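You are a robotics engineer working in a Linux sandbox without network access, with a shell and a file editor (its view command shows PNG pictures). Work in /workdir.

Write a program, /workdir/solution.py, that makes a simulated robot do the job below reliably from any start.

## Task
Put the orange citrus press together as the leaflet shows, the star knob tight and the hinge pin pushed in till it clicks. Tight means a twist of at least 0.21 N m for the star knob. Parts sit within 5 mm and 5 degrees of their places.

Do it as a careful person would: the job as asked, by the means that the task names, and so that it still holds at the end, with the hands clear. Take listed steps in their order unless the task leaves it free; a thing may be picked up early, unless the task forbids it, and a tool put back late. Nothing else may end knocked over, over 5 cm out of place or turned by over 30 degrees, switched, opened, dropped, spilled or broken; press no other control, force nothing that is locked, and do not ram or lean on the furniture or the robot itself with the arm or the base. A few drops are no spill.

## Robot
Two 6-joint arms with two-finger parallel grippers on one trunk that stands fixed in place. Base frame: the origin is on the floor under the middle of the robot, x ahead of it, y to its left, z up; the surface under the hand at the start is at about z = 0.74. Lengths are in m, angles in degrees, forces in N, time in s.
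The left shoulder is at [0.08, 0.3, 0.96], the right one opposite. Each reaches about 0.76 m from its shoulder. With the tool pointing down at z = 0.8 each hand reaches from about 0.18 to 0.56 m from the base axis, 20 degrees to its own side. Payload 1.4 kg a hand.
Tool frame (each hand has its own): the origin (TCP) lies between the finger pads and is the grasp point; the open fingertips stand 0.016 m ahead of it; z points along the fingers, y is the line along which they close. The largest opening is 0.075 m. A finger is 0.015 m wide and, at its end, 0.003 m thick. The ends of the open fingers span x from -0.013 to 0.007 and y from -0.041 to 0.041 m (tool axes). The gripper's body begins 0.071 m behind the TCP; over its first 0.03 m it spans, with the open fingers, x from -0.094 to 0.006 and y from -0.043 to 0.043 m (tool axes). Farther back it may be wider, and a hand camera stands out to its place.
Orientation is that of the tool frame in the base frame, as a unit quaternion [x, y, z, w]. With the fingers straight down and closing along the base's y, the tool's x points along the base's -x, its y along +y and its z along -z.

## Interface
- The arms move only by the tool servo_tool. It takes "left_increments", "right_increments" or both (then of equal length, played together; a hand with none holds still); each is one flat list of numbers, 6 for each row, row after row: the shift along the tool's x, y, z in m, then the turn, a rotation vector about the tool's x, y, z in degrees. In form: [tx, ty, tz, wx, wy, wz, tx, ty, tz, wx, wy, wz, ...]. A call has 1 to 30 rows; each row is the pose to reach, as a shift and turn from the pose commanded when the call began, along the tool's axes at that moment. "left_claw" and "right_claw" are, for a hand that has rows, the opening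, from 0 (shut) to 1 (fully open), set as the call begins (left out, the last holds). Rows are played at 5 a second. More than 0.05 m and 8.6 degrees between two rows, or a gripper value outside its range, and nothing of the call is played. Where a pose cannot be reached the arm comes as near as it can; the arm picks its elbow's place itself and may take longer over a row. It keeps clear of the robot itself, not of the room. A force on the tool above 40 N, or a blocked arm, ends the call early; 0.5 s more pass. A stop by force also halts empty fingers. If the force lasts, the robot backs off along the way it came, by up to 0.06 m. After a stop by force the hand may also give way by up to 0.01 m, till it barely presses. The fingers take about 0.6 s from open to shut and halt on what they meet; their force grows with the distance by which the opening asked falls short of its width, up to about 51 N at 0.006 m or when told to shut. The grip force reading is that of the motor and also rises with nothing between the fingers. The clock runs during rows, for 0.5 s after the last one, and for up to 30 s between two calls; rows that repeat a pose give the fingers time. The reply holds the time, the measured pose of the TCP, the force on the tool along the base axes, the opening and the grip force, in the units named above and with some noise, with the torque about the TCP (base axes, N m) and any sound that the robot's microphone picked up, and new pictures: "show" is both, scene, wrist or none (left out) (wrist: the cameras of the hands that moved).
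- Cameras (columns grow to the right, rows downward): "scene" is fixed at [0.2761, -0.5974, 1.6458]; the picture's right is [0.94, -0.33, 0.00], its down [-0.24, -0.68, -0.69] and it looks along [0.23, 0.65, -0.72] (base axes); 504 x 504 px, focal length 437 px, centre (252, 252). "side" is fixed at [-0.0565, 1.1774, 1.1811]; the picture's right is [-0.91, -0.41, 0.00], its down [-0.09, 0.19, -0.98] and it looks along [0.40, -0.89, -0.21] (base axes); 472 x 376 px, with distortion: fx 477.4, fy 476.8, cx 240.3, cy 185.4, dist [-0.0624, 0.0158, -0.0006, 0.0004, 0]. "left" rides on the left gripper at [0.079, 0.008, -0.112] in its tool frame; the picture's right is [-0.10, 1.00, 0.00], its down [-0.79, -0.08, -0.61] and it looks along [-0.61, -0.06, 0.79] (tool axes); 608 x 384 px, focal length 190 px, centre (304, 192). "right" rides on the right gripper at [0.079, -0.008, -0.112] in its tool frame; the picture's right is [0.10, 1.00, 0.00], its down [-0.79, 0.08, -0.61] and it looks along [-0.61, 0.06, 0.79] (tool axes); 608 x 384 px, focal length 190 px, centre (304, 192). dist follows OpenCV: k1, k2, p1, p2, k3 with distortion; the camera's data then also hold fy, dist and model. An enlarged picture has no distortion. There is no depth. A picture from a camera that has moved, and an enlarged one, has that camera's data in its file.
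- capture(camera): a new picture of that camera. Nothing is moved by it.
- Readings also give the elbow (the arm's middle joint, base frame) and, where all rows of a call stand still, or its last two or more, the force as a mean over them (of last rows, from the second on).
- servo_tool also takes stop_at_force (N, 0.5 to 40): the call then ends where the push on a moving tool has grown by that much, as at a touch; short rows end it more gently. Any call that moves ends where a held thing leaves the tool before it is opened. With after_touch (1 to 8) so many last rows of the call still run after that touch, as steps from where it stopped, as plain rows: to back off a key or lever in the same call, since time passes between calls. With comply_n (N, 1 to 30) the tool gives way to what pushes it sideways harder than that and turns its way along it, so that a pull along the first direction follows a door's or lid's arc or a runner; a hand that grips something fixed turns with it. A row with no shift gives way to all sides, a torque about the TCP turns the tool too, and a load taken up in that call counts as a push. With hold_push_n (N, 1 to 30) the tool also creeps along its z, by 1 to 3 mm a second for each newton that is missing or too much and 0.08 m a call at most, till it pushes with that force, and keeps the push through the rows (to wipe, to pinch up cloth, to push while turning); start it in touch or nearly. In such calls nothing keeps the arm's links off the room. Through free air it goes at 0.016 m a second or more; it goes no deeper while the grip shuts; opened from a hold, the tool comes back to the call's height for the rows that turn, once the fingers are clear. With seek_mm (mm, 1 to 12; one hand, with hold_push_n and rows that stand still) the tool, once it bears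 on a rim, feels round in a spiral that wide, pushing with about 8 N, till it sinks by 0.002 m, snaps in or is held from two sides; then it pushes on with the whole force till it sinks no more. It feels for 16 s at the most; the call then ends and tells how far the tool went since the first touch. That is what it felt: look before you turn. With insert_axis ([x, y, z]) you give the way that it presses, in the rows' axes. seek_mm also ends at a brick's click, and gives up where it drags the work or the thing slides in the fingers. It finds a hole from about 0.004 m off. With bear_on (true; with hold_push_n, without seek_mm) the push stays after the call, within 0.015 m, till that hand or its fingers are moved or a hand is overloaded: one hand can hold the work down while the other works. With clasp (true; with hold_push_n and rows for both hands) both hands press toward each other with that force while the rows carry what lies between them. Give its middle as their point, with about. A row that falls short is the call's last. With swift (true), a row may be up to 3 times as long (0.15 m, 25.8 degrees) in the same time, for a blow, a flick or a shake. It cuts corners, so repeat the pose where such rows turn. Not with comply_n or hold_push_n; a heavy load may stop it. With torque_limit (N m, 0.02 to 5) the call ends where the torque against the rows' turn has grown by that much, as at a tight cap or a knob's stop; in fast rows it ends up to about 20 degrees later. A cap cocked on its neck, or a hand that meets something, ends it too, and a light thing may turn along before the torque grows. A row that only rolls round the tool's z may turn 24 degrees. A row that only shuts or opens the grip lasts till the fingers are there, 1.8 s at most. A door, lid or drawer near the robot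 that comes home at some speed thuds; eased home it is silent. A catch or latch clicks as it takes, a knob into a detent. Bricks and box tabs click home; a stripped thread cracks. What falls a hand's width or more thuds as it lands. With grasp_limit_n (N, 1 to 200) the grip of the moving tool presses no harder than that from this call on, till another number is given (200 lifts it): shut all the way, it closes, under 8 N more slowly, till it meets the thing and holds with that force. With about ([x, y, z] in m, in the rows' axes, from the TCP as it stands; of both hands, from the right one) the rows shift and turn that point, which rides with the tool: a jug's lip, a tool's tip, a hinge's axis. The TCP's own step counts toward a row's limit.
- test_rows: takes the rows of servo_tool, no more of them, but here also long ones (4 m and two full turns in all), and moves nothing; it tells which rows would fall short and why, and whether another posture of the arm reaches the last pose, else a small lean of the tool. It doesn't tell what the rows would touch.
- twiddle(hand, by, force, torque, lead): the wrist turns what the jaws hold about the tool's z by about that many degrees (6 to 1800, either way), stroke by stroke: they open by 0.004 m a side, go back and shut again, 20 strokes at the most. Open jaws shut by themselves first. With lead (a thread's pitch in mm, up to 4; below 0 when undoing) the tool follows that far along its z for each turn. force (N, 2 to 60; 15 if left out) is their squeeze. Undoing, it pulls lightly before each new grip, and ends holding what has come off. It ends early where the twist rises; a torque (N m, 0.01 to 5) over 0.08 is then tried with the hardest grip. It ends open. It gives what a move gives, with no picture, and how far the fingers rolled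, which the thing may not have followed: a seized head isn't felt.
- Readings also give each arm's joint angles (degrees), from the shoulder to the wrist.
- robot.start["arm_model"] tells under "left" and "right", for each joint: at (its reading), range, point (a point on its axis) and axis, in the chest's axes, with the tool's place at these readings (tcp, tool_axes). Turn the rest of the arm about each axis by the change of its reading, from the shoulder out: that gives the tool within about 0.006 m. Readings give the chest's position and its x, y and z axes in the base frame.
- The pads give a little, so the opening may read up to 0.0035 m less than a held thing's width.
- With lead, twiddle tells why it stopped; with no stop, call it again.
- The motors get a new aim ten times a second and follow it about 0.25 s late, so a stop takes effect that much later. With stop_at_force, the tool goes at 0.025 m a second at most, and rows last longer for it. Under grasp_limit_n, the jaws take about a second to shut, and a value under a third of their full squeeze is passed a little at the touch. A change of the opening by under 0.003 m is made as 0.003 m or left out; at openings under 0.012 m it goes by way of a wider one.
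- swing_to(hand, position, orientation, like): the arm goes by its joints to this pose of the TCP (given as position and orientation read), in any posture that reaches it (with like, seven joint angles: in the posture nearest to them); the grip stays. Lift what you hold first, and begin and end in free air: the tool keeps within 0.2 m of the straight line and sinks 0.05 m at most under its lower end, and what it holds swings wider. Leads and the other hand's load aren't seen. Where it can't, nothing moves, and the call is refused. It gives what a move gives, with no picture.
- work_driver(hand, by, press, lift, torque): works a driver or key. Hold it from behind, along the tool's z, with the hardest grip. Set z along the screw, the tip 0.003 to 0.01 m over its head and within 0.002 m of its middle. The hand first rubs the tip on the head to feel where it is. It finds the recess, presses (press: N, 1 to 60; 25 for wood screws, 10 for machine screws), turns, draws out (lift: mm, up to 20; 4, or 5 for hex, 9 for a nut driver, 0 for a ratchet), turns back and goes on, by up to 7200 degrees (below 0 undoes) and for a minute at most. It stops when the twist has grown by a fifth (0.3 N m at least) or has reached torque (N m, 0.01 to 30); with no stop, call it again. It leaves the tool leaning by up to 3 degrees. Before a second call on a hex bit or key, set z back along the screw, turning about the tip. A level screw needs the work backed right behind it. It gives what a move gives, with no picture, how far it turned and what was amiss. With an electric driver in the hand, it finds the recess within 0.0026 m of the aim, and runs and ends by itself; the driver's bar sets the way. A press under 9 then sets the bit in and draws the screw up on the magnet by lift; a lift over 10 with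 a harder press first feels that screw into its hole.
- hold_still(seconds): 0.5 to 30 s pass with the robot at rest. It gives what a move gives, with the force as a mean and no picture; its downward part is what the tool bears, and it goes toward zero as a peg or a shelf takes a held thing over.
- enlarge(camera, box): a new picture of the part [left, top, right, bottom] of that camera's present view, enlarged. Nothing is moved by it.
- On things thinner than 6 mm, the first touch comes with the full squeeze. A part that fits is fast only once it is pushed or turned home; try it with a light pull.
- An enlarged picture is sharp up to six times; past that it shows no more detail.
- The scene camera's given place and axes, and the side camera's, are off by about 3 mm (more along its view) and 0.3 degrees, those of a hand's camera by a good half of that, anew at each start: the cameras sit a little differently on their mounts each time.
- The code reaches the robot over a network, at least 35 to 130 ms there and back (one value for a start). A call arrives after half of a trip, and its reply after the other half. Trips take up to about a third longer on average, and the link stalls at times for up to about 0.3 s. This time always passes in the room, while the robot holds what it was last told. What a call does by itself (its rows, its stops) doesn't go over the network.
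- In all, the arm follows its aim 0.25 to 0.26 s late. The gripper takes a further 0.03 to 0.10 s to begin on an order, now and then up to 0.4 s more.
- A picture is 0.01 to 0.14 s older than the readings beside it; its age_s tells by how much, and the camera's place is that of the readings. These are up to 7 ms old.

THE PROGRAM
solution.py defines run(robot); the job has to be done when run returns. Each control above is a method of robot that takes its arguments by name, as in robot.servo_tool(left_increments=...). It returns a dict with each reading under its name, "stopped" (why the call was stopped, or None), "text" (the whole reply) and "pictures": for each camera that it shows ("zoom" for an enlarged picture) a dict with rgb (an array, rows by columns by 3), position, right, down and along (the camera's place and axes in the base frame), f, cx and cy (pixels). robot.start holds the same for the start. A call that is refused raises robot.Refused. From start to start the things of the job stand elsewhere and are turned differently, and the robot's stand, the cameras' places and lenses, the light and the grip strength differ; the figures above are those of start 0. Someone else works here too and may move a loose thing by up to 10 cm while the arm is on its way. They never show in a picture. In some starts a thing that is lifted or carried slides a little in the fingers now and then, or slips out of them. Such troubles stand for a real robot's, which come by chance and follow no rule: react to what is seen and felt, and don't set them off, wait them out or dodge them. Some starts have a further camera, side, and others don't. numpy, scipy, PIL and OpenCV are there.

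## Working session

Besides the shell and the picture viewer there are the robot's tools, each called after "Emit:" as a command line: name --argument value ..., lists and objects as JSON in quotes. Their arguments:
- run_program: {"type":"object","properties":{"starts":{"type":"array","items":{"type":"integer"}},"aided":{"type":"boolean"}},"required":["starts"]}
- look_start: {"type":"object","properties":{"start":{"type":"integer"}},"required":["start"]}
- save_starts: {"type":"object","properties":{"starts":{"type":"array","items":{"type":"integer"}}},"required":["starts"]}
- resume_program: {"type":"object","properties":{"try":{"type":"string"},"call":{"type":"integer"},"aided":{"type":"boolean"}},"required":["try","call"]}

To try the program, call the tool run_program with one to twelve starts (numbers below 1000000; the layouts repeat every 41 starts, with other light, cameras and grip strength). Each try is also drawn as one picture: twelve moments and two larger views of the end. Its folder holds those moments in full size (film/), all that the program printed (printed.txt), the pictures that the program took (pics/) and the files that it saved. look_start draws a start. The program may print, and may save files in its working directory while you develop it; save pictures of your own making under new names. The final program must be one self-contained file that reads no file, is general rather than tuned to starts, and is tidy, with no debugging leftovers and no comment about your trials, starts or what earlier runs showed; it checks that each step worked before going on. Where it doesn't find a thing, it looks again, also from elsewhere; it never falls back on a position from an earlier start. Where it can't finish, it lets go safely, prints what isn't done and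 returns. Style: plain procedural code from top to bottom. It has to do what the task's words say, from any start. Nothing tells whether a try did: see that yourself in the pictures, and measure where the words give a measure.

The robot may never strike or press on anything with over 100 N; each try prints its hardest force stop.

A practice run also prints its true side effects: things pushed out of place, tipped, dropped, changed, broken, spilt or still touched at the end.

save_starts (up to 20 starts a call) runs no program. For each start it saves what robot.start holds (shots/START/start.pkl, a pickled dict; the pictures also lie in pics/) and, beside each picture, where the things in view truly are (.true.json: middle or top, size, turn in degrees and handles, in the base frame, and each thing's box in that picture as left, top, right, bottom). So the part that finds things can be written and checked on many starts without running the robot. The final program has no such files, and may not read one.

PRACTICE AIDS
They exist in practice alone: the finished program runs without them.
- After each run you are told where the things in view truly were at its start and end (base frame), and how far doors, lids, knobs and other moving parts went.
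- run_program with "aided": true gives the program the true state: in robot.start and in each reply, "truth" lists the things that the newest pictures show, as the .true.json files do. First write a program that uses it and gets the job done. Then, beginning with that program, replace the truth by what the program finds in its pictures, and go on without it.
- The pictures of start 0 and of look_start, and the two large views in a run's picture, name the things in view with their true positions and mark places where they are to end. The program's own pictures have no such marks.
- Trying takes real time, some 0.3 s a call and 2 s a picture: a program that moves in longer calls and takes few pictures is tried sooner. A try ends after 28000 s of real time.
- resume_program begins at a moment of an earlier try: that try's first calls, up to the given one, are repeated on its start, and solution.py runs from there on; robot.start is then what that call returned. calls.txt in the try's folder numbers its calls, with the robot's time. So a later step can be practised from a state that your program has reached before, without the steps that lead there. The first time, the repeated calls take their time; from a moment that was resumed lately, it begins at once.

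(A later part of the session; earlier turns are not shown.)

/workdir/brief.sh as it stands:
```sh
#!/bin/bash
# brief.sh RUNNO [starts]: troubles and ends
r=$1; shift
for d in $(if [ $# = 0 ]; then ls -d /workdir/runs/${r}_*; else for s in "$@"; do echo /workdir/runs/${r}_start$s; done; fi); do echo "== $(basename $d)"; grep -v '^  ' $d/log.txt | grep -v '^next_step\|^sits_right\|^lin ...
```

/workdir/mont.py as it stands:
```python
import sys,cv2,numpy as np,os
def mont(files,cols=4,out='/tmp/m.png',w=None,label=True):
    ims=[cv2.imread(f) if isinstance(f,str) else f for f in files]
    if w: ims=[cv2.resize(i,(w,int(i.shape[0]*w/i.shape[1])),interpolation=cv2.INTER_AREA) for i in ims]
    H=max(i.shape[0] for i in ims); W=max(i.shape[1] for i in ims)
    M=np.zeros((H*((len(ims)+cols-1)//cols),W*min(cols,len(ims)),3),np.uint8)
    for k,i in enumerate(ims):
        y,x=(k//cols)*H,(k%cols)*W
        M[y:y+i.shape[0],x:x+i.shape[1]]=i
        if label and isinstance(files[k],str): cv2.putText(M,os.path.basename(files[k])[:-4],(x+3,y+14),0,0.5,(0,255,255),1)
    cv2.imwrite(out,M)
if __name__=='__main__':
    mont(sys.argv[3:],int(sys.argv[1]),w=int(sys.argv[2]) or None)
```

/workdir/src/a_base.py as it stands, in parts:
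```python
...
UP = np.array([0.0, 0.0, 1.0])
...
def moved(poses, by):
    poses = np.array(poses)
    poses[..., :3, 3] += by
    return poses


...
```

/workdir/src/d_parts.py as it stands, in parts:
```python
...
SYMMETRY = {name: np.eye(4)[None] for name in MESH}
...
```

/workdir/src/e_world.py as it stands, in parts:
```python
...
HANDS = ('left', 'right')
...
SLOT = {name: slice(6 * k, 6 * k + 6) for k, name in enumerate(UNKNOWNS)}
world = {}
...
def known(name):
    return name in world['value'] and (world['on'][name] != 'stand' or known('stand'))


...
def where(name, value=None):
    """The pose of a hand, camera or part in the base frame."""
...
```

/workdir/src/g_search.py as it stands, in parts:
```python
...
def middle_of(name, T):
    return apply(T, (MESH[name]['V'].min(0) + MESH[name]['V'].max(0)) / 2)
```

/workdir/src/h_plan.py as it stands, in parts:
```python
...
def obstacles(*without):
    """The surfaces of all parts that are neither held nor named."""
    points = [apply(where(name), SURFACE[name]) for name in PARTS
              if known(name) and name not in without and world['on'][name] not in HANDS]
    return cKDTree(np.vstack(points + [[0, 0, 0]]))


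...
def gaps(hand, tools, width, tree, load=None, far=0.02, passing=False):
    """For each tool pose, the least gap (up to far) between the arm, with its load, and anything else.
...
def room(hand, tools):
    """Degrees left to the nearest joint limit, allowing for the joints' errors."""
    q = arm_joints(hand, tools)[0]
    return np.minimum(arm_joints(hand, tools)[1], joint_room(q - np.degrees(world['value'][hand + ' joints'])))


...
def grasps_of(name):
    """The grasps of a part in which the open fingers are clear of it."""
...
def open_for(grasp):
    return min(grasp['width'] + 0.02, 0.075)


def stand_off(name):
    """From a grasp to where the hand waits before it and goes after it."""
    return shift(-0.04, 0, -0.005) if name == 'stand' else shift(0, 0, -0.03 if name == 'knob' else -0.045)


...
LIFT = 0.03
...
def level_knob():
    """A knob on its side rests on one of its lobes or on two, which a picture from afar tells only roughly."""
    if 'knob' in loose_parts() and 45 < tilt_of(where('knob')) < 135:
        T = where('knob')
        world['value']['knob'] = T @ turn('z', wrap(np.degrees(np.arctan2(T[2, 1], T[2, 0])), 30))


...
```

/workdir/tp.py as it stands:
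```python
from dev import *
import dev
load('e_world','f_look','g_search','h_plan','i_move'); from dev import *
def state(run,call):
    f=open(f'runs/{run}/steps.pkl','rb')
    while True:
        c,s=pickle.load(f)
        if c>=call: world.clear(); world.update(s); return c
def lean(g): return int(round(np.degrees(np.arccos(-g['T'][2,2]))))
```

Emit:
run_program --starts '[92,146,43,46,48,55,57,75,76,78,109,110]' --aided true

```text
start 92: the program ran to its end; ended at 769 s after 603 calls; force stops 0; side effects: none; picture: runs/032_start92/film.png
truly, at the start (base frame, m): citrus press stand middle [0.472, 0.248, 0.85], turned -175.0 degrees; ring arm middle [0.43, -0.015, 0.767], turned -85.0 degrees; juice funnel middle [0.598, -0.204, 0.774], turned -66.0 degrees; reamer cone middle [0.409, -0.183, 0.769], turned -71.0 degrees; fork head middle [0.329, 0.038, 0.767], turned -85.0 degrees; press lever middle [0.545, -0.02, 0.786], turned -85.0 degrees; star knob middle [0.31, -0.174, 0.76], turned -104.0 degrees; hinge pin middle [0.332, -0.05, 0.759], turned -85.0 degrees; dried pineapple packet middle [0.35, 0.355, 0.753], turned -82.0 degrees; candied ginger tin middle [0.46, 0.358, 0.753], turned -105.0 degrees; parts board middle [0.451, -0.084, 0.744], turned -85.0 degrees; filler cap middle [0.33, 0.44, 0.749], turned -90.0 degrees; chard marker middle [0.415, 0.475, 0.775], turned -90.0 degrees; berry bar middle [0.565, 0.35, 0.75], turned -96.0 degrees; kale marker middle [0.465, 0.475, 0.775], turned -90.0 degrees; lamp post middle [0.581, 0.448, 0.835], turned -90.0 degrees
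truly, at the end (base frame, m): citrus press stand middle [0.353, 0.203, 0.85], turned 0.0 degrees; ring arm middle [0.354, 0.203, 0.87], turned 0.0 degrees; juice funnel middle [0.38, 0.204, 0.857], turned -2.0 degrees; reamer cone middle [0.38, 0.203, 0.887], turned 1.0 degrees; fork head middle [0.308, 0.203, 0.93], turned 0.0 degrees; press lever middle [0.415, 0.204, 0.906], turned 1.0 degrees; star knob middle [0.295, 0.203, 0.959], turned 163.0 degrees; hinge pin middle [0.325, 0.195, 0.933], turned 0.0 degrees

start 146: the program ran to its end; ended at 292 s after 243 calls; force stops 0; side effects: none; picture: runs/032_start146/film.png
truly, at the start (base frame, m): citrus press stand middle [0.397, 0.166, 0.85], turned -88.0 degrees; ring arm middle [0.336, -0.063, 0.767], turned -91.0 degrees; juice funnel middle [0.47, -0.256, 0.774], turned 115.0 degrees; reamer cone middle [0.238, -0.292, 0.769], turned -79.0 degrees; fork head middle [0.242, -0.001, 0.767], turned -91.0 degrees; press lever middle [0.483, -0.065, 0.786], turned -90.0 degrees; star knob middle [0.17, -0.174, 0.754], turned 95.0 degrees; hinge pin middle [0.236, -0.088, 0.759], turned -91.0 degrees; parts board middle [0.35, -0.134, 0.744], turned -91.0 degrees; candied ginger tin middle [0.36, 0.308, 0.753], turned -105.0 degrees; dried pineapple packet middle [0.25, 0.305, 0.753], turned -82.0 degrees; vent cap middle [0.37, -0.375, 0.75], turned -90.0 degrees; berry bar middle [0.465, 0.3, 0.75], turned -96.0 degrees; lamp post middle [0.481, 0.398, 0.835], turned -90.0 degrees; filler cap middle [0.23, 0.39, 0.749], turned -90.0 degrees; chard marker middle [0.315, 0.425, 0.775], turned -90.0 degrees
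truly, at the end (base frame, m): citrus press stand middle [0.342, 0.162, 0.85], turned -1.0 degrees; ring arm middle [0.342, 0.162, 0.87], turned -1.0 degrees; juice funnel middle [0.369, 0.163, 0.857], turned -153.0 degrees; reamer cone middle [0.371, 0.162, 0.887], turned -1.0 degrees; fork head middle [0.296, 0.163, 0.93], turned -1.0 degrees; press lever middle [0.483, -0.065, 0.786], turned -90.0 degrees; star knob middle [0.17, -0.174, 0.754], turned 95.0 degrees; hinge pin middle [0.236, -0.088, 0.759], turned -91.0 degrees; level float middle [0.225, 0.465, 0.781], turned -90.0 degrees; filler cap middle [0.23, 0.39, 0.749], turned -90.0 degrees; dried pineapple packet middle [0.25, 0.305, 0.753], turned -82.0 degrees; drying tray middle [0.272, -0.54, 0.756], turned -90.0 degrees; chard marker middle [0.315, 0.425, 0.775], turned -90.0 degrees; garden deck middle [0.245, 0.7, 0.751], turned -90.0 degrees
Not done: star knob, lever, hinge pin. no hand can take the star knob and bring it on

start 43: the program ran to its end; ended at 806 s after 593 calls; force stops 0; side effects: none; picture: runs/032_start43/film.png
truly, at the start (base frame, m): citrus press stand middle [0.394, 0.273, 0.85], turned -177.0 degrees; ring arm middle [0.434, 0.048, 0.767], turned 89.0 degrees; juice funnel middle [0.588, -0.132, 0.769], turned 29.0 degrees; reamer cone middle [0.348, -0.137, 0.769], turned -135.0 degrees; fork head middle [0.309, 0.12, 0.767], turned -91.0 degrees; press lever middle [0.579, 0.193, 0.773], turned 90.0 degrees; star knob middle [0.243, -0.139, 0.751], turned 177.0 degrees; hinge pin middle [0.302, 0.033, 0.759], turned -91.0 degrees; parts board middle [0.417, -0.015, 0.744], turned -91.0 degrees; vent cap middle [0.42, -0.275,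 0.75], turned -90.0 degrees; dried pineapple packet middle [0.3, 0.405, 0.753], turned -82.0 degrees; candied ginger tin middle [0.41, 0.408, 0.753], turned -105.0 degrees; filler cap middle [0.28, 0.49, 0.749], turned -90.0 degrees; berry bar middle [0.515, 0.4, 0.75], turned -96.0 degrees; chard marker middle [0.365, 0.525, 0.775], turned -90.0 degrees; drying tray middle [0.322, -0.44, 0.756], turned -90.0 degrees
truly, at the end (base frame, m): citrus press stand middle [0.345, 0.28, 0.85], turned 0.0 degrees; ring arm middle [0.346, 0.28, 0.87], turned 0.0 degrees; juice funnel middle [0.373, 0.28, 0.857], turned 58.0 degrees; reamer cone middle [0.374, 0.279, 0.887], turned -1.0 degrees; fork head middle [0.299, 0.28, 0.93], turned 0.0 degrees; press lever middle [0.407, 0.278, 0.906], turned -1.0 degrees; star knob middle [0.287, 0.28, 0.959], turned -116.0 degrees; hinge pin middle [0.317, 0.272, 0.933], turned 0.0 degrees; filler cap middle [0.28, 0.49, 0.749], turned -90.0 degrees; level float middle [0.275, 0.565, 0.781], turned -90.0 degrees; dried pineapple packet middle [0.3, 0.405, 0.753], turned -82.0 degrees; drying tray middle [0.322, -0.44, 0.756], turned -90.0 degrees

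start 46: the program ran to its end; ended at 765 s after 628 calls; force stops 0; side effects: none; picture: runs/032_start46/film.png
truly, at the start (base frame, m): citrus press stand middle [0.369, 0.261, 0.85], turned 98.0 degrees; ring arm middle [0.327, 0.026, 0.767], turned -91.0 degrees; juice funnel middle [0.513, -0.21, 0.769], turned -75.0 degrees; reamer cone middle [0.285, -0.173, 0.769], turned 112.0 degrees; fork head middle [0.234, 0.09, 0.767], turned -91.0 degrees; press lever middle [0.478, 0.028, 0.786], turned 71.0 degrees; star knob middle [0.197, -0.092, 0.76], turned 73.0 degrees; hinge pin middle [0.227, 0.002, 0.759], turned -91.0 degrees; parts board middle [0.341, -0.046, 0.744], turned -91.0 degrees; vent cap middle [0.37, -0.275, 0.75], turned -90.0 degrees; dried pineapple packet middle [0.25, 0.405, 0.753], turned -82.0 degrees; candied ginger tin middle [0.36, 0.408, 0.753], turned -105.0 degrees; berry bar middle [0.465, 0.4, 0.75], turned -96.0 degrees; filler cap middle [0.23, 0.49, 0.749], turned -90.0 degrees; lamp post middle [0.481, 0.498, 0.835], turned -90.0 degrees; chard marker middle [0.315, 0.525, 0.775], turned -90.0 degrees
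truly, at the end (base frame, m): citrus press stand middle [0.351, 0.272, 0.85], turned 0.0 degrees; ring arm middle [0.352, 0.272, 0.87], turned 0.0 degrees; juice funnel middle [0.377, 0.272, 0.857], turned -29.0 degrees; reamer cone middle [0.377, 0.271, 0.887], turned 175.0 degrees; fork head middle [0.306, 0.272, 0.93], turned 0.0 degrees; press lever middle [0.413, 0.271, 0.906], turned -1.0 degrees; star knob middle [0.293, 0.272, 0.959], turned 166.0 degrees; hinge pin middle [0.324, 0.264, 0.933], turned 0.0 degrees; filler cap middle [0.23, 0.49, 0.749], turned -90.0 degrees; level float middle [0.225, 0.565, 0.781], turned -90.0 degrees; dried pineapple packet middle [0.25, 0.405, 0.753], turned -82.0 degrees; drying tray middle [0.272, -0.44, 0.756], turned -90.0 degrees

start 48: the program ran to its end; ended at 673 s after 484 calls; force stops 0; side effects: none; picture: runs/032_start48/film.png
truly, at the start (base frame, m): citrus press stand middle [0.386, 0.214, 0.85], turned -147.0 degrees; ring arm middle [0.357, -0.018, 0.767], turned -93.0 degrees; juice funnel middle [0.454, -0.298, 0.769], turned -26.0 degrees; reamer cone middle [0.311, -0.23, 0.769], turned 91.0 degrees; fork head middle [0.264, 0.047, 0.767], turned -93.0 degrees; press lever middle [0.471, -0.039, 0.786], turned -93.0 degrees; star knob middle [0.305, -0.134, 0.76], turned 169.0 degrees; hinge pin middle [0.256, -0.04, 0.759], turned -93.0 degrees; parts board middle [0.368, -0.09, 0.744], turned -93.0 degrees; dried pineapple packet middle [0.25, 0.355, 0.753], turned -82.0 degrees; candied ginger tin middle [0.36, 0.358, 0.753], turned -105.0 degrees; vent cap middle [0.37, -0.325, 0.75], turned -90.0 degrees; berry bar middle [0.465, 0.35, 0.75], turned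 -96.0 degrees; lamp post middle [0.481, 0.448, 0.835], turned -90.0 degrees; filler cap middle [0.23, 0.44, 0.749], turned -90.0 degrees; chard marker middle [0.315, 0.475, 0.775], turned -90.0 degrees
truly, at the end (base frame, m): citrus press stand middle [0.334, 0.205, 0.85], turned -2.0 degrees; ring arm middle [0.335, 0.205, 0.87], turned -2.0 degrees; juice funnel middle [0.36, 0.205, 0.857], turned 116.0 degrees; reamer cone middle [0.36, 0.205, 0.887], turned 73.0 degrees; fork head middle [0.288, 0.206, 0.93], turned -2.0 degrees; press lever middle [0.396, 0.202, 0.906], turned -2.0 degrees; star knob middle [0.276, 0.206, 0.959], turned 40.0 degrees; hinge pin middle [0.306, 0.198, 0.933], turned -2.0 degrees; level float middle [0.225, 0.515, 0.781], turned -90.0 degrees; filler cap middle [0.23, 0.44, 0.749], turned -90.0 degrees; drying tray middle [0.272, -0.49, 0.756], turned -90.0 degrees; dried pineapple packet middle [0.25, 0.355, 0.753], turned -82.0 degrees

start 55: the program ran to its end; ended at 816 s after 584 calls; force stops 0; side effects: none; picture: runs/032_start55/film.png
truly, at the start (base frame, m): citrus press stand middle [0.288, 0.218, 0.85], turned 157.0 degrees; ring arm middle [0.319, -0.02, 0.767], turned -91.0 degrees; juice funnel middle [0.474, -0.205, 0.774], turned 87.0 degrees; reamer cone middle [0.246, -0.215, 0.769], turned -158.0 degrees; fork head middle [0.225, 0.043, 0.767], turned -91.0 degrees; press lever middle [0.433, -0.039, 0.786], turned -91.0 degrees; star knob middle [0.217, -0.089, 0.76], turned -167.0 degrees; hinge pin middle [0.218, -0.044, 0.759], turned -91.0 degrees; parts board middle [0.332, -0.092, 0.744], turned -91.0 degrees; dried pineapple packet middle [0.25, 0.355,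 0.753], turned -82.0 degrees; candied ginger tin middle [0.36, 0.358, 0.753], turned -105.0 degrees; berry bar middle [0.465, 0.35, 0.75], turned -96.0 degrees; vent cap middle [0.37, -0.325, 0.75], turned -90.0 degrees; filler cap middle [0.23, 0.44, 0.749], turned -90.0 degrees; lamp post middle [0.481, 0.448, 0.835], turned -90.0 degrees; chard marker middle [0.315, 0.475, 0.775], turned -90.0 degrees
truly, at the end (base frame, m): citrus press stand middle [0.312, 0.206, 0.85], turned 1.0 degrees; ring arm middle [0.313, 0.206, 0.87], turned 1.0 degrees; juice funnel middle [0.339, 0.206, 0.857], turned 157.0 degrees; reamer cone middle [0.341, 0.205, 0.887], turned -59.0 degrees; fork head middle [0.267, 0.206, 0.93], turned 1.0 degrees; press lever middle [0.374, 0.207, 0.906], turned 1.0 degrees; star knob middle [0.254, 0.205, 0.959], turned -77.0 degrees; hinge pin middle [0.284, 0.198, 0.933], turned 1.0 degrees; level float middle [0.225, 0.515, 0.781], turned -90.0 degrees; filler cap middle [0.23, 0.44, 0.749], turned -90.0 degrees; drying tray middle [0.272, -0.49, 0.756], turned -90.0 degrees; dried pineapple packet middle [0.25, 0.355, 0.753], turned -82.0 degrees; chard marker middle [0.315, 0.475, 0.775], turned -90.0 degrees

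start 57: the program ran to its end; ended at 970 s after 667 calls; force stops 0; side effects: none; picture: runs/032_start57/film.png
truly, at the start (base frame, m): citrus press stand middle [0.479, 0.214, 0.85], turned -161.0 degrees; ring arm middle [0.502, 0.025, 0.767], turned 91.0 degrees; juice funnel middle [0.618, -0.272, 0.769], turned -160.0 degrees; reamer cone middle [0.399, -0.225, 0.769], turned 121.0 degrees; fork head middle [0.354, 0.042, 0.767], turned -91.0 degrees; press lever middle [0.641, -0.023, 0.775], turned 77.0 degrees; star knob middle [0.321, -0.09, 0.76], turned 139.0 degrees; hinge pin middle [0.348, -0.046, 0.759], turned -91.0 degrees; dried pineapple packet middle [0.35, 0.355, 0.753], turned -82.0 degrees; parts board middle [0.462, -0.093, 0.744], turned -91.0 degrees; candied ginger tin middle [0.46, 0.358, 0.753], turned -105.0 degrees; vent cap middle [0.47, -0.325, 0.75], turned -90.0 degrees; filler cap middle [0.33, 0.44, 0.749], turned -90.0 degrees; chard marker middle [0.415, 0.475, 0.775], turned -90.0 degrees; berry bar middle [0.565, 0.35, 0.75], turned -96.0 degrees; kale marker middle [0.465, 0.475, 0.775], turned -90.0 degrees
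truly, at the end (base frame, m): citrus press stand middle [0.374, 0.207, 0.85], turned -1.0 degrees; ring arm middle [0.374, 0.207, 0.87], turned -1.0 degrees; juice funnel middle [0.401, 0.207, 0.857], turned -102.0 degrees; reamer cone middle [0.403, 0.207, 0.887], turned 149.0 degrees; fork head middle [0.328, 0.208, 0.93], turned -1.0 degrees; press lever middle [0.435, 0.206, 0.906], turned -1.0 degrees; star knob middle [0.316, 0.208, 0.959], turned -22.0 degrees; hinge pin middle [0.346, 0.2, 0.933], turned -1.0 degrees

start 75: the program ran to its end; ended at 940 s after 673 calls; force stops 0; side effects: none; picture: runs/032_start75/film.png
truly, at the start (base frame, m): citrus press stand middle [0.404, 0.216, 0.85], turned -149.0 degrees; ring arm middle [0.432, -0.008, 0.767], turned -89.0 degrees; juice funnel middle [0.539, -0.199, 0.774], turned -89.0 degrees; reamer cone middle [0.32, -0.222, 0.769], turned -77.0 degrees; fork head middle [0.336, 0.052, 0.767], turned -89.0 degrees; press lever middle [0.622, -0.016, 0.775], turned -98.0 degrees; star knob middle [0.285, -0.139, 0.754], turned 43.0 degrees; hinge pin middle [0.332, -0.036, 0.759], turned -89.0 degrees; drying tray middle [0.372, -0.49, 0.756], turned -90.0 degrees; dried pineapple packet middle [0.35, 0.355, 0.753], turned -82.0 degrees; vent cap middle [0.47, -0.325, 0.75], turned -90.0 degrees; candied ginger tin middle [0.46, 0.358, 0.753], turned -105.0 degrees; parts board middle [0.448, -0.079, 0.744], turned -89.0 degrees; filler cap middle [0.33, 0.44, 0.749], turned -90.0 degrees; drying tray middle [0.567, -0.49, 0.756], turned -90.0 degrees; chard marker middle [0.415, 0.475, 0.775], turned -90.0 degrees
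truly, at the end (base frame, m): citrus press stand middle [0.359, 0.215, 0.85], turned -2.0 degrees; ring arm middle [0.36, 0.215, 0.87], turned -2.0 degrees; juice funnel middle [0.387, 0.214, 0.857], turned -38.0 degrees; reamer cone middle [0.389, 0.213, 0.887], turned -47.0 degrees; fork head middle [0.314, 0.217, 0.93], turned -2.0 degrees; press lever middle [0.421, 0.212, 0.906], turned -2.0 degrees; star knob middle [0.301, 0.217, 0.959], turned 100.0 degrees; hinge pin middle [0.331, 0.208, 0.933], turned -2.0 degrees

start 76: the program ran to its end; ended at 307 s after 269 calls; force stops 0; side effects: none; picture: runs/032_start76/film.png
truly, at the start (base frame, m): citrus press stand middle [0.365, 0.185, 0.85], turned 171.0 degrees; ring arm middle [0.329, -0.082, 0.767], turned -88.0 degrees; juice funnel middle [0.522, -0.257, 0.769], turned -61.0 degrees; reamer cone middle [0.319, -0.244, 0.769], turned -88.0 degrees; fork head middle [0.233, -0.023, 0.767], turned -88.0 degrees; press lever middle [0.495, -0.015, 0.786], turned -80.0 degrees; star knob middle [0.182, -0.289, 0.754], turned 96.0 degrees; hinge pin middle [0.23, -0.111, 0.759], turned -88.0 degrees; parts board middle [0.346, -0.153, 0.744], turned -88.0 degrees; dried pineapple packet middle [0.25, 0.305, 0.753], turned -82.0 degrees; candied ginger tin middle [0.36, 0.308, 0.753], turned -105.0 degrees; vent cap middle [0.37, -0.375, 0.75], turned -90.0 degrees; berry bar middle [0.465, 0.3, 0.75], turned -96.0 degrees; filler cap middle [0.23, 0.39, 0.749], turned -90.0 degrees; chard marker middle [0.315, 0.425, 0.775], turned -90.0 degrees; lamp post middle [0.481, 0.398, 0.835], turned -90.0 degrees
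truly, at the end (base frame, m): citrus press stand middle [0.352, 0.141, 0.85], turned 1.0 degrees; ring arm middle [0.353, 0.141, 0.87], turned 1.0 degrees; juice funnel middle [0.38, 0.14, 0.857], turned 17.0 degrees; reamer cone middle [0.382, 0.141, 0.887], turned -44.0 degrees; fork head middle [0.306, 0.14, 0.93], turned 1.0 degrees; press lever middle [0.495, -0.015, 0.786], turned -80.0 degrees; star knob middle [0.182, -0.289, 0.754], turned 96.0 degrees; hinge pin middle [0.23, -0.111, 0.759], turned -88.0 degrees; level float middle [0.225, 0.465, 0.781], turned -90.0 degrees; filler cap middle [0.23, 0.39, 0.749], turned -90.0 degrees; dried pineapple packet middle [0.25, 0.305, 0.753], turned -82.0 degrees; drying tray middle [0.272, -0.54, 0.756], turned -90.0 degrees; chard marker middle [0.315, 0.425, 0.775], turned -90.0 degrees; garden deck middle [0.245, 0.7, 0.751], turned -90.0 degrees
Not done: star knob, lever, hinge pin. no hand can take the star knob and bring it on

start 78: the program ran to its end; ended at 733 s after 487 calls; force stops 0; side effects: none; picture: runs/032_start78/film.png
truly, at the start (base frame, m): citrus press stand middle [0.454, 0.163, 0.85], turned 2.0 degrees; ring arm middle [0.466, -0.06, 0.767], turned -85.0 degrees; juice funnel middle [0.61, -0.299, 0.774], turned 95.0 degrees; reamer cone middle [0.448, -0.279, 0.769], turned 116.0 degrees; fork head middle [0.366, -0.007, 0.767], turned -85.0 degrees; press lever middle [0.659, -0.017, 0.775], turned -65.0 degrees; star knob middle [0.406, -0.18, 0.76], turned 5.0 degrees; hinge pin middle [0.369, -0.095, 0.759], turned -85.0 degrees; parts board middle [0.487, -0.13, 0.744], turned -85.0 degrees; dried pineapple packet middle [0.4, 0.305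, 0.753], turned -82.0 degrees; candied ginger tin middle [0.51, 0.308, 0.753], turned -105.0 degrees; filler cap middle [0.38, 0.39, 0.749], turned -90.0 degrees; vent cap middle [0.52, -0.375, 0.75], turned -90.0 degrees; chard marker middle [0.465, 0.425, 0.775], turned -90.0 degrees; berry bar middle [0.615, 0.3, 0.75], turned -96.0 degrees; level float middle [0.375, 0.465, 0.781], turned -90.0 degrees
truly, at the end (base frame, m): citrus press stand middle [0.387, 0.16, 0.85], turned 1.0 degrees; ring arm middle [0.388, 0.161, 0.87], turned 1.0 degrees; juice funnel middle [0.415, 0.162, 0.857], turned 144.0 degrees; reamer cone middle [0.415, 0.163, 0.887], turned -134.0 degrees; fork head middle [0.342, 0.16, 0.93], turned 1.0 degrees; press lever middle [0.449, 0.162, 0.906], turned 1.0 degrees; star knob middle [0.329, 0.159, 0.959], turned -83.0 degrees; hinge pin middle [0.359, 0.153, 0.933], turned 1.0 degrees

start 109: the program ran to its end; ended at 486 s after 468 calls; force stops 0; side effects: none; picture: runs/032_start109/film.png
truly, at the start (base frame, m): citrus press stand middle [0.488, 0.205, 0.85], turned 172.0 degrees; ring arm middle [0.486, -0.024, 0.767], turned -95.0 degrees; juice funnel middle [0.607, -0.239, 0.774], turned 111.0 degrees; reamer cone middle [0.458, -0.183, 0.769], turned -95.0 degrees; fork head middle [0.396, 0.045, 0.767], turned -95.0 degrees; press lever middle [0.599, -0.049, 0.786], turned -95.0 degrees; star knob middle [0.383, -0.154, 0.76], turned -83.0 degrees; hinge pin middle [0.384, -0.042, 0.759], turned -95.0 degrees; parts board middle [0.495, -0.096, 0.744], turned -95.0 degrees; vent cap middle [0.47, -0.325, 0.75], turned -90.0 degrees; dried pineapple packet middle [0.35, 0.355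, 0.753], turned -82.0 degrees; candied ginger tin middle [0.46, 0.358, 0.753], turned -105.0 degrees; drying tray middle [0.372, -0.49, 0.756], turned -90.0 degrees; filler cap middle [0.33, 0.44, 0.749], turned -90.0 degrees
truly, at the end (base frame, m): citrus press stand middle [0.415, 0.218, 0.85], turned 1.0 degrees; ring arm middle [0.418, 0.218, 0.936], turned 1.0 degrees; juice funnel middle [0.607, -0.239, 0.774], turned 111.0 degrees; reamer cone middle [0.458, -0.183, 0.769], turned -95.0 degrees; fork head middle [0.396, 0.045, 0.767], turned -95.0 degrees; press lever middle [0.599, -0.049, 0.786], turned -95.0 degrees; star knob middle [0.383, -0.154, 0.76], turned -83.0 degrees; hinge pin middle [0.384, -0.042, 0.759], turned -95.0 degrees; level float middle [0.325, 0.515, 0.781], turned -90.0 degrees; filler cap middle [0.33, 0.44, 0.749], turned -90.0 degrees
Not done: ring arm, funnel, reamer cone, fork head, star knob, lever, hinge pin. the ring arm is nowhere to be seen

start 110: the program ran to its end; ended at 871 s after 530 calls; force stops 0; side effects: none; picture: runs/032_start110/film.png
truly, at the start (base frame, m): citrus press stand middle [0.531, 0.226, 0.85], turned -15.0 degrees; ring arm middle [0.48, -0.017, 0.767], turned -88.0 degrees; juice funnel middle [0.674, -0.212, 0.769], turned -119.0 degrees; reamer cone middle [0.412, -0.249, 0.769], turned -179.0 degrees; fork head middle [0.383, 0.042, 0.767], turned -88.0 degrees; press lever middle [0.649, -0.013, 0.785], turned 117.0 degrees; star knob middle [0.49, -0.254, 0.76], turned -42.0 degrees; hinge pin middle [0.381, -0.046, 0.759], turned -88.0 degrees; drying tray middle [0.422, -0.49, 0.756], turned -90.0 degrees; vent cap middle [0.52, -0.325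, 0.75], turned -90.0 degrees; dried pineapple packet middle [0.4, 0.355, 0.753], turned -82.0 degrees; dryer lid middle [0.418, -0.76, 0.758], turned -90.0 degrees; drying tray middle [0.617, -0.49, 0.756], turned -90.0 degrees; parts board middle [0.497, -0.087, 0.744], turned -88.0 degrees; filler cap middle [0.38, 0.44, 0.749], turned -90.0 degrees
truly, at the end (base frame, m): citrus press stand middle [0.4, 0.221, 0.85], turned 0.0 degrees; ring arm middle [0.401, 0.221, 0.87], turned 0.0 degrees; juice funnel middle [0.428, 0.222, 0.857], turned -96.0 degrees; reamer cone middle [0.43, 0.223, 0.887], turned -75.0 degrees; fork head middle [0.355, 0.221, 0.93], turned 0.0 degrees; press lever middle [0.461, 0.222, 0.906], turned 1.0 degrees; star knob middle [0.342, 0.221, 0.959], turned 169.0 degrees; hinge pin middle [0.372, 0.213, 0.933], turned 0.0 degrees
```

```bash
cd /workdir; ./brief.sh 032 146 76 109 | cut -c1-1200; for s in 146 76; do grep -n -E "TROUBLE|knob" runs/032_start$s/log.txt | grep -v " NO " | cut -c1-200 | head -24; done
```

```text
== 032_start146
(l stand 10)26 (l ring 4)61 (r funnel 35)96 ~ (l cone 40)150 (l head 10)185 TROUBLE no hand can take the star knob and bring it on look_below(left)217 TROUBLE no hand can take the star knob and bring it on TROUBLE no hand can take the star knob and bring it on TROUBLE no hand can take the star knob and bring it on TROUBLE no hand can take the star knob and bring it on END calls 243 sim 281s fast [] real 652s cpu 48s fitted ['ring', 'funnel', 'cone', 'head'] 

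== 032_start76
(l stand 10)21 (l stand 0)63 (l ring 4)95 (r funnel 55)129 ~ (l cone 40)176 (l head 20)205 TROUBLE no hand can take the star knob and bring it on look_below(left)239 TROUBLE no hand can take the star knob and bring it on TROUBLE no hand can take the star knob and bring it on TROUBLE no hand can take the star knob and bring it on TROUBLE no hand can take the star knob and bring it on END calls 269 sim 292s fast [] real 687s cpu 57s fitted ['ring', 'funnel', 'cone', 'head'] 

== 032_start109
(l stand 30)21 (l stand 0)65 (l ring 30)102 !!ring arm is not in the fingers as it was find_in_hand(l ring)116 !!ring arm is not in the fingers as it was look_below(left)153 !!ring arm is nowhere to be seen !!ring arm is nowhere to be seen !!ring arm is nowhere to be seen !!ring arm is nowhere to be seen !!ring arm is nowhere to be seen END calls 468 sim 486s fast [] real 1091s cpu 118s fitted [] 

54:find(scene . knob . 0.3) #22
58:  m34 #25 s knob ok sc0.56 ev5 su1 co1.00 len56 d[ 0.1 -1.1  2.7][-3.8 -0.1  2.3] 0.1s
59:  m35 #26 s knob ok sc0.50 ev6 su2 co0.95 len96 d[-1.4 -0.3  0.7][ 1.3 13.1  3.9] 0.1s
512:TROUBLE no hand can take the star knob and bring it on
517:find(left . knob . 0.45) #218
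543:survey(knob) #220
545:find(scene . knob . 0.3) #223
547:  m227 #225 s knob ok sc0.48 ev6 su2 co0.95 len96 d[-0.6 -0.7 -0.2][ 1.1 13.2  1.4] 0.2s
553:  m233 #226 s knob ok sc0.59 ev5 su0 co1.00 len53 d[ 0.1 -1.6  0.7][-4.  -0.2 -2. ] 0.1s
560:TROUBLE no hand can take the star knob and bring it on
563:survey(knob) #228
564:find(scene . knob . 0.3) #230
566:  m239 #232 s knob ok sc0.49 ev6 su2 co0.95 len100 d[-0.6 -0.6 -0.2][ 1.1 13.1  3.3] 0.1s
569:  m242 #232 s knob ok sc0.51 ev5 su5 co0.99 len95 d[ 1.2 -0.5  0.2][ 12.9  -6.5 -15.3] 0.1s
575:TROUBLE no hand can take the star knob and bring it on
578:survey(knob) #232
579:find(scene . knob . 0.3) #234
581:  m247 #236 s knob ok sc0.48 ev6 su2 co0.95 len102 d[-0.5 -0.4 -0.4][ 1.2 13.1  3.9] 0.1s
586:  m252 #237 s knob ok sc0.57 ev5 su0 co1.00 len52 d[-0.1 -1.4  0.7][-4.  -0.3 -4. ] 0.1s
588:  m254 #236 s knob ok sc0.41 ev4 su2 co0.98 len100 d[-3.1 -0.7 -0.2][ 0.3 11.8 -7. ] 0.1s
591:  m257 #236 s knob ok sc0.50 ev4 su5 co0.95 len96 d[ 1.  -0.7 -0. ][ 12.9  -6.5 -14.2] 0.1s
593:  m259 #236 s knob ok sc0.48 ev4 su4 co1.00 len102 d[-1.   1.5  0.6][12.5  9.  -1.4] 0.1s
597:TROUBLE no hand can take the star knob and bring it on
600:survey(knob) #239
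37:find(scene . knob . 0.3) #17
40:  m16 #19 s knob ok sc0.44 ev4 su0 co0.96 len60 d[1.  2.3 0.5][-0.   1.8  5.3] 0.1s
43:  m19 #19 s knob ok sc0.49 ev5 su1 co0.90 len64 d[-0.8  4.3  1.5][ 3.3 -0.  -3.3] 0.1s
49:  m25 #18 s knob ok sc0.36 ev5 su0 co0.85 len102 d[-1.7 -1.9 -1.5][0.9 0.8 0.7] 0.1s
50:  m26 #18 s knob ok sc0.44 ev6 su2 co0.96 len100 d[ 3.7 -3.9 -0.8][-4.8 -7.2 -0.2] 0.1s
51:  m27 #18 s knob ok sc0.32 ev4 su0 co0.91 len97 d[ 1.  -0.2  1.5][ 1.  -0.2  7.2] 0.1s
55:  m31 #18 s knob ok sc0.47 ev7 su1 co0.92 len98 d[-2.2  0.2 -1.7][ -3.6  -3.9 -12.7] 0.1s
583:TROUBLE no hand can take the star knob and bring it on
588:find(left . knob . 0.45) #240
614:survey(knob) #242
616:find(scene . knob . 0.3) #245
618:  m257 #246 s knob ok sc0.47 ev4 su0 co0.93 len55 d[-1.4  0.6 -0.4][-1.4  3.5  4.9] 0.1s
628:  m267 #247 s knob ok sc0.49 ev5 su4 co0.95 len97 d[ 1.6 -1.7 -0.1][-10.2   9.4   9.5] 0.1s
630:  m269 #247 s knob ok sc0.47 ev7 su1 co0.93 len103 d[-2.1 -0.3 -1.1][-4.2 -4.6 -9.9] 0.1s
631:  m270 #247 s knob ok sc0.45 ev6 su2 co0.94 len102 d[ 4.5 -3.3 -0.1][-4.  -6.8 -6.6] 0.1s
634:  m273 #246 s knob ok sc0.53 ev5 su0 co0.85 len59 d[-0.6  2.   0.1][ 3.4  0.1 -2.3] 0.1s
638:  m277 #247 s knob ok sc0.49 ev6 su3 co0.95 len96 d[-0.9 -1.3  0.5][9.4 8.5 1.9] 0.1s
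642:TROUBLE no hand can take the star knob and bring it on
645:survey(knob) #249
646:find(scene . knob . 0.3) #251
650:  m282 #253 s knob ok sc0.47 ev4 su0 co0.96 len56 d[-0.8  0.9 -0.4][-1.1  2.2  5.1] 0.1s
656:  m288 #252 s knob ok sc0.46 ev6 su1 co0.92 len98 d[-2.4 -0.8 -1.3][ -4.6  -4.5 -13.5] 0.1s
664:  m296 #253 s knob ok sc0.53 ev5 su0 co0.89 len58 d[-1.3  1.2  0.2][ 3.5 -0.2  2.8] 0.1s
666:  m298 #252 s knob ok sc0.45 ev5 su3 co0.96 len100 d[ 5.  -4.7  0.9][-4.8 -7.  -0.1] 0.1s
```

```bash
cd /workdir; cat > t23.py <<'E'
from tp import *
import sys
def show(run,call):
    state(run,call); 
    if not known('knob'): return print('unknown')
    T=where('knob'); print('knob',middle_of('knob',T).round(4),'axis',T[:3,2].round(2),'roll',np.degrees(np.arctan2(T[2,1],T[2,0])).round(1), 'sd',(1000*np.sqrt(np.diag(world['P'])[SLOT['knob']])).round(1), 'head',middle_of('head',where('head')).round(3))
    level_knob(); T=where('knob')
    G=grasps_of('knob'); tree=obstacles('knob'); rows=[]
    for hand in HANDS:
        for gi,g in enumerate(G):
            for si,S in enumerate(SYMMETRY['knob']):
                tool=T@S@g['T']; st=np.array([tool,tool@stand_off('knob'),moved(tool,LIFT*UP/2),moved(tool,LIFT*UP)])
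                r=room(hand,st)
                if r.min()<-12: continue
                gp=gaps(hand,st[:2],open_for(g),tree,far=0.008)
                rows.append((round(min(gp.min()*1000+2,r.min()-1.5),1),hand,lean(g),g['width'],si,r.round(0),(1000*gp).round(1),tool[:3,2].round(2),tool[:3,1].round(2)))
    rows.sort(key=lambda r:-r[0])
    for r in rows[:3]: print('   ',*r)
for c in (214,228,232): show('032_start146',c)
for c in (236,249,256): show('032_start76',c)
E
python3 t23.py; python3 rep.py 032_start146 34 35 227 233;  cp /tmp/m.png /tmp/m1.png; python3 rep.py 032_start76 19 31 269 273; python3 mont.py 1 1000 /tmp/m1.png /tmp/m.png; grep -h "learn" runs/032_start76/log.txt | head -12
```

```text
knob [0.627 0.363 0.755] axis [ 0.91 -0.33  0.26] roll 180.0 sd [ 1.8  2.4  1.7 13.7 14.9 57.2] head [0.3   0.167 0.93 ]
    -34.3 left 90 0.03 1 [14. 15. 14. 14.] [-36.3 -21.8] [ 0.42  0.77 -0.48] [-0.04  0.55  0.84]
    -76.5 left 90 0.0315 1 [5. 2. 5. 5.] [-78.5 -78.5] [ 0.34  0.94 -0.  ] [-0.24  0.09  0.97]
    -78.9 left 90 0.0315 1 [5. 3. 6. 6.] [-80.9 -78.5] [ 0.34  0.94 -0.  ] [-0.24  0.09  0.97]
knob [ 0.165 -0.395  0.756] axis [ 0.96 -0.26  0.  ] roll -178.0 sd [  1.7   1.8   1.2   8.7   8.4 178.1] head [0.3   0.167 0.93 ]
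    -1.7 right 70 0.03 0 [38. 42. 39. 39.] [-3.7  1. ] [-0.33  0.09 -0.94] [0.26 0.96 0.  ]
    -5.5 right 70 0.03 0 [38. 41. 38. 39.] [-7.5 -0. ] [-0.33  0.09 -0.94] [0.26 0.96 0.  ]
    -6.0 right 80 0.03 0 [29. 32. 30. 31.] [-8.  -3.8] [-0.16  0.05 -0.99] [0.26 0.96 0.  ]
knob [0.625 0.361 0.756] axis [ 0.97 -0.2   0.14] roll -165.6 sd [ 1.6  3.   1.4 14.2 14.6 65.7] head [0.3   0.167 0.93 ]
    -35.5 left 100 0.03 1 [13. 14. 13. 14.] [-37.5 -23.6] [ 0.41  0.79 -0.46] [-0.02  0.51  0.86]
    -37.3 left 100 0.03 1 [13. 14. 13. 13.] [-39.3 -25.4] [ 0.41  0.79 -0.46] [-0.02  0.51  0.86]
    -38.6 left 110 0.03 1 [25. 28. 26. 26.] [-40.6 -28.1] [ 0.56  0.71 -0.42] [-0.02  0.51  0.86]
knob [0.696 0.378 0.756] axis [ 0.96 -0.26  0.06] roll -180.0 sd [ 1.5  3.1  1.6 23.1 18.9 52.9] head [0.306 0.139 0.93 ]
    -176.2 left 120 0.0315 0 [13. 19. 13. 13.] [-178.2 -156.6] [ 0.64  0.27 -0.72] [0.2  0.84 0.5 ]
    -179.1 left 120 0.0315 0 [12. 18. 12. 12.] [-181.1 -159.5] [ 0.64  0.27 -0.72] [0.2  0.84 0.5 ]
    -182.0 left 120 0.0315 0 [11. 17. 11. 11.] [-184.  -162.4] [ 0.64  0.27 -0.72] [0.2  0.84 0.5 ]
knob [0.672 0.313 0.754] axis [ 0.83 -0.46  0.33] roll 174.1 sd [ 1.8  2.5  1.3 18.3 19.5 51.5] head [0.306 0.139 0.93 ]
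    -34.4 left 90 0.03 1 [ 8. 12.  8.  9.] [-36.4 -14.1] [ 0.56  0.68 -0.47] [-0.01  0.57  0.82]
    -36.3 left 90 0.03 1 [ 7. 12.  8.  8.] [-38.3 -16. ] [ 0.56  0.68 -0.47] [-0.01  0.57  0.82]
    -38.2 left 90 0.03 1 [ 6. 11.  7.  8.] [-40.2 -17.9] [ 0.56  0.68 -0.47] [-0.01  0.57  0.82]
knob [0.673 0.315 0.754] axis [ 0.82 -0.48  0.32] roll 174.8 sd [ 1.7  2.4  1.7 18.5 19.  48. ] head [0.306 0.14  0.93 ]
    -35.0 left 90 0.03 1 [10. 14. 10. 11.] [-37.  -14.2] [ 0.58  0.66 -0.47] [0.01 0.57 0.82]
    -36.9 left 90 0.03 1 [ 9. 13. 10. 10.] [-38.9 -16.1] [ 0.58  0.66 -0.47] [0.01 0.57 0.82]
    -38.8 left 90 0.03 1 [ 8. 13.  9.  9.] [-40.8 -26.6] [ 0.58  0.66 -0.47] [0.01 0.57 0.82]
032_start146 34 knob sc0.57 ev5 su1 co0.93 len55 [-0.1 -1.3  2.7] [-3.8 -0.1  1.7]
032_start146 35 knob sc0.48 ev6 su2 co0.95 len102 [-1.5 -0.5  0.7] [ 1.3 12.9  4.5]
032_start146 227 knob sc0.48 ev6 su2 co0.95 len98 [-0.7 -0.8 -0.2] [ 1.1 12.7  4. ]
032_start146 233 knob sc0.57 ev5 su0 co1.00 len53 [ 0.1 -1.3  0.7] [-3.9 -0.   4.3]
032_start76 19 knob sc0.50 ev4 su1 co1.00 len62 [0.6 2.8 1.3] [ 3.3 -0.  18.5]
032_start76 31 knob sc0.46 ev7 su1 co0.93 len98 [-2.2 -0.2 -1.7] [ -4.2  -4.3 -12.6]
032_start76 269 knob sc0.45 ev7 su1 co0.93 len103 [-2.2 -0.1 -1.2] [ -3.8  -4.3 -10.1]
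032_start76 273 knob sc0.55 ev5 su0 co0.86 len57 [-1.6  1.2  0.1] [ 3.5 -0.3 -0.6]
    learn m1 err [ 0.  -4.3  0.4] 
    learn m4 err [ 0.8 -2.2  0. ] 
    learn m5 err [ 0.9 -3.4 -0.6] 
    learn m7 err [ 2.7 -0.6 -3.2] 
    learn m10 err [-0.1 -3.5  0.5] 
    learn m11 err [ 1.6 -2.  -1.8] 
    learn m12 err [ 0.6 -2.4  0.6] 
    learn m13 err [ 0.3 -2.5 -1. ] off -1.2 70.2 1.4
    learn m31 err [516.  665.4   3.9] 
    learn m38 err [ 0.3 -1.  -0.1] 
    learn m40 err [ 0.3 -1.  -0.1] 
    learn m42 err [ 0.1 -1.3  1.3] 
```

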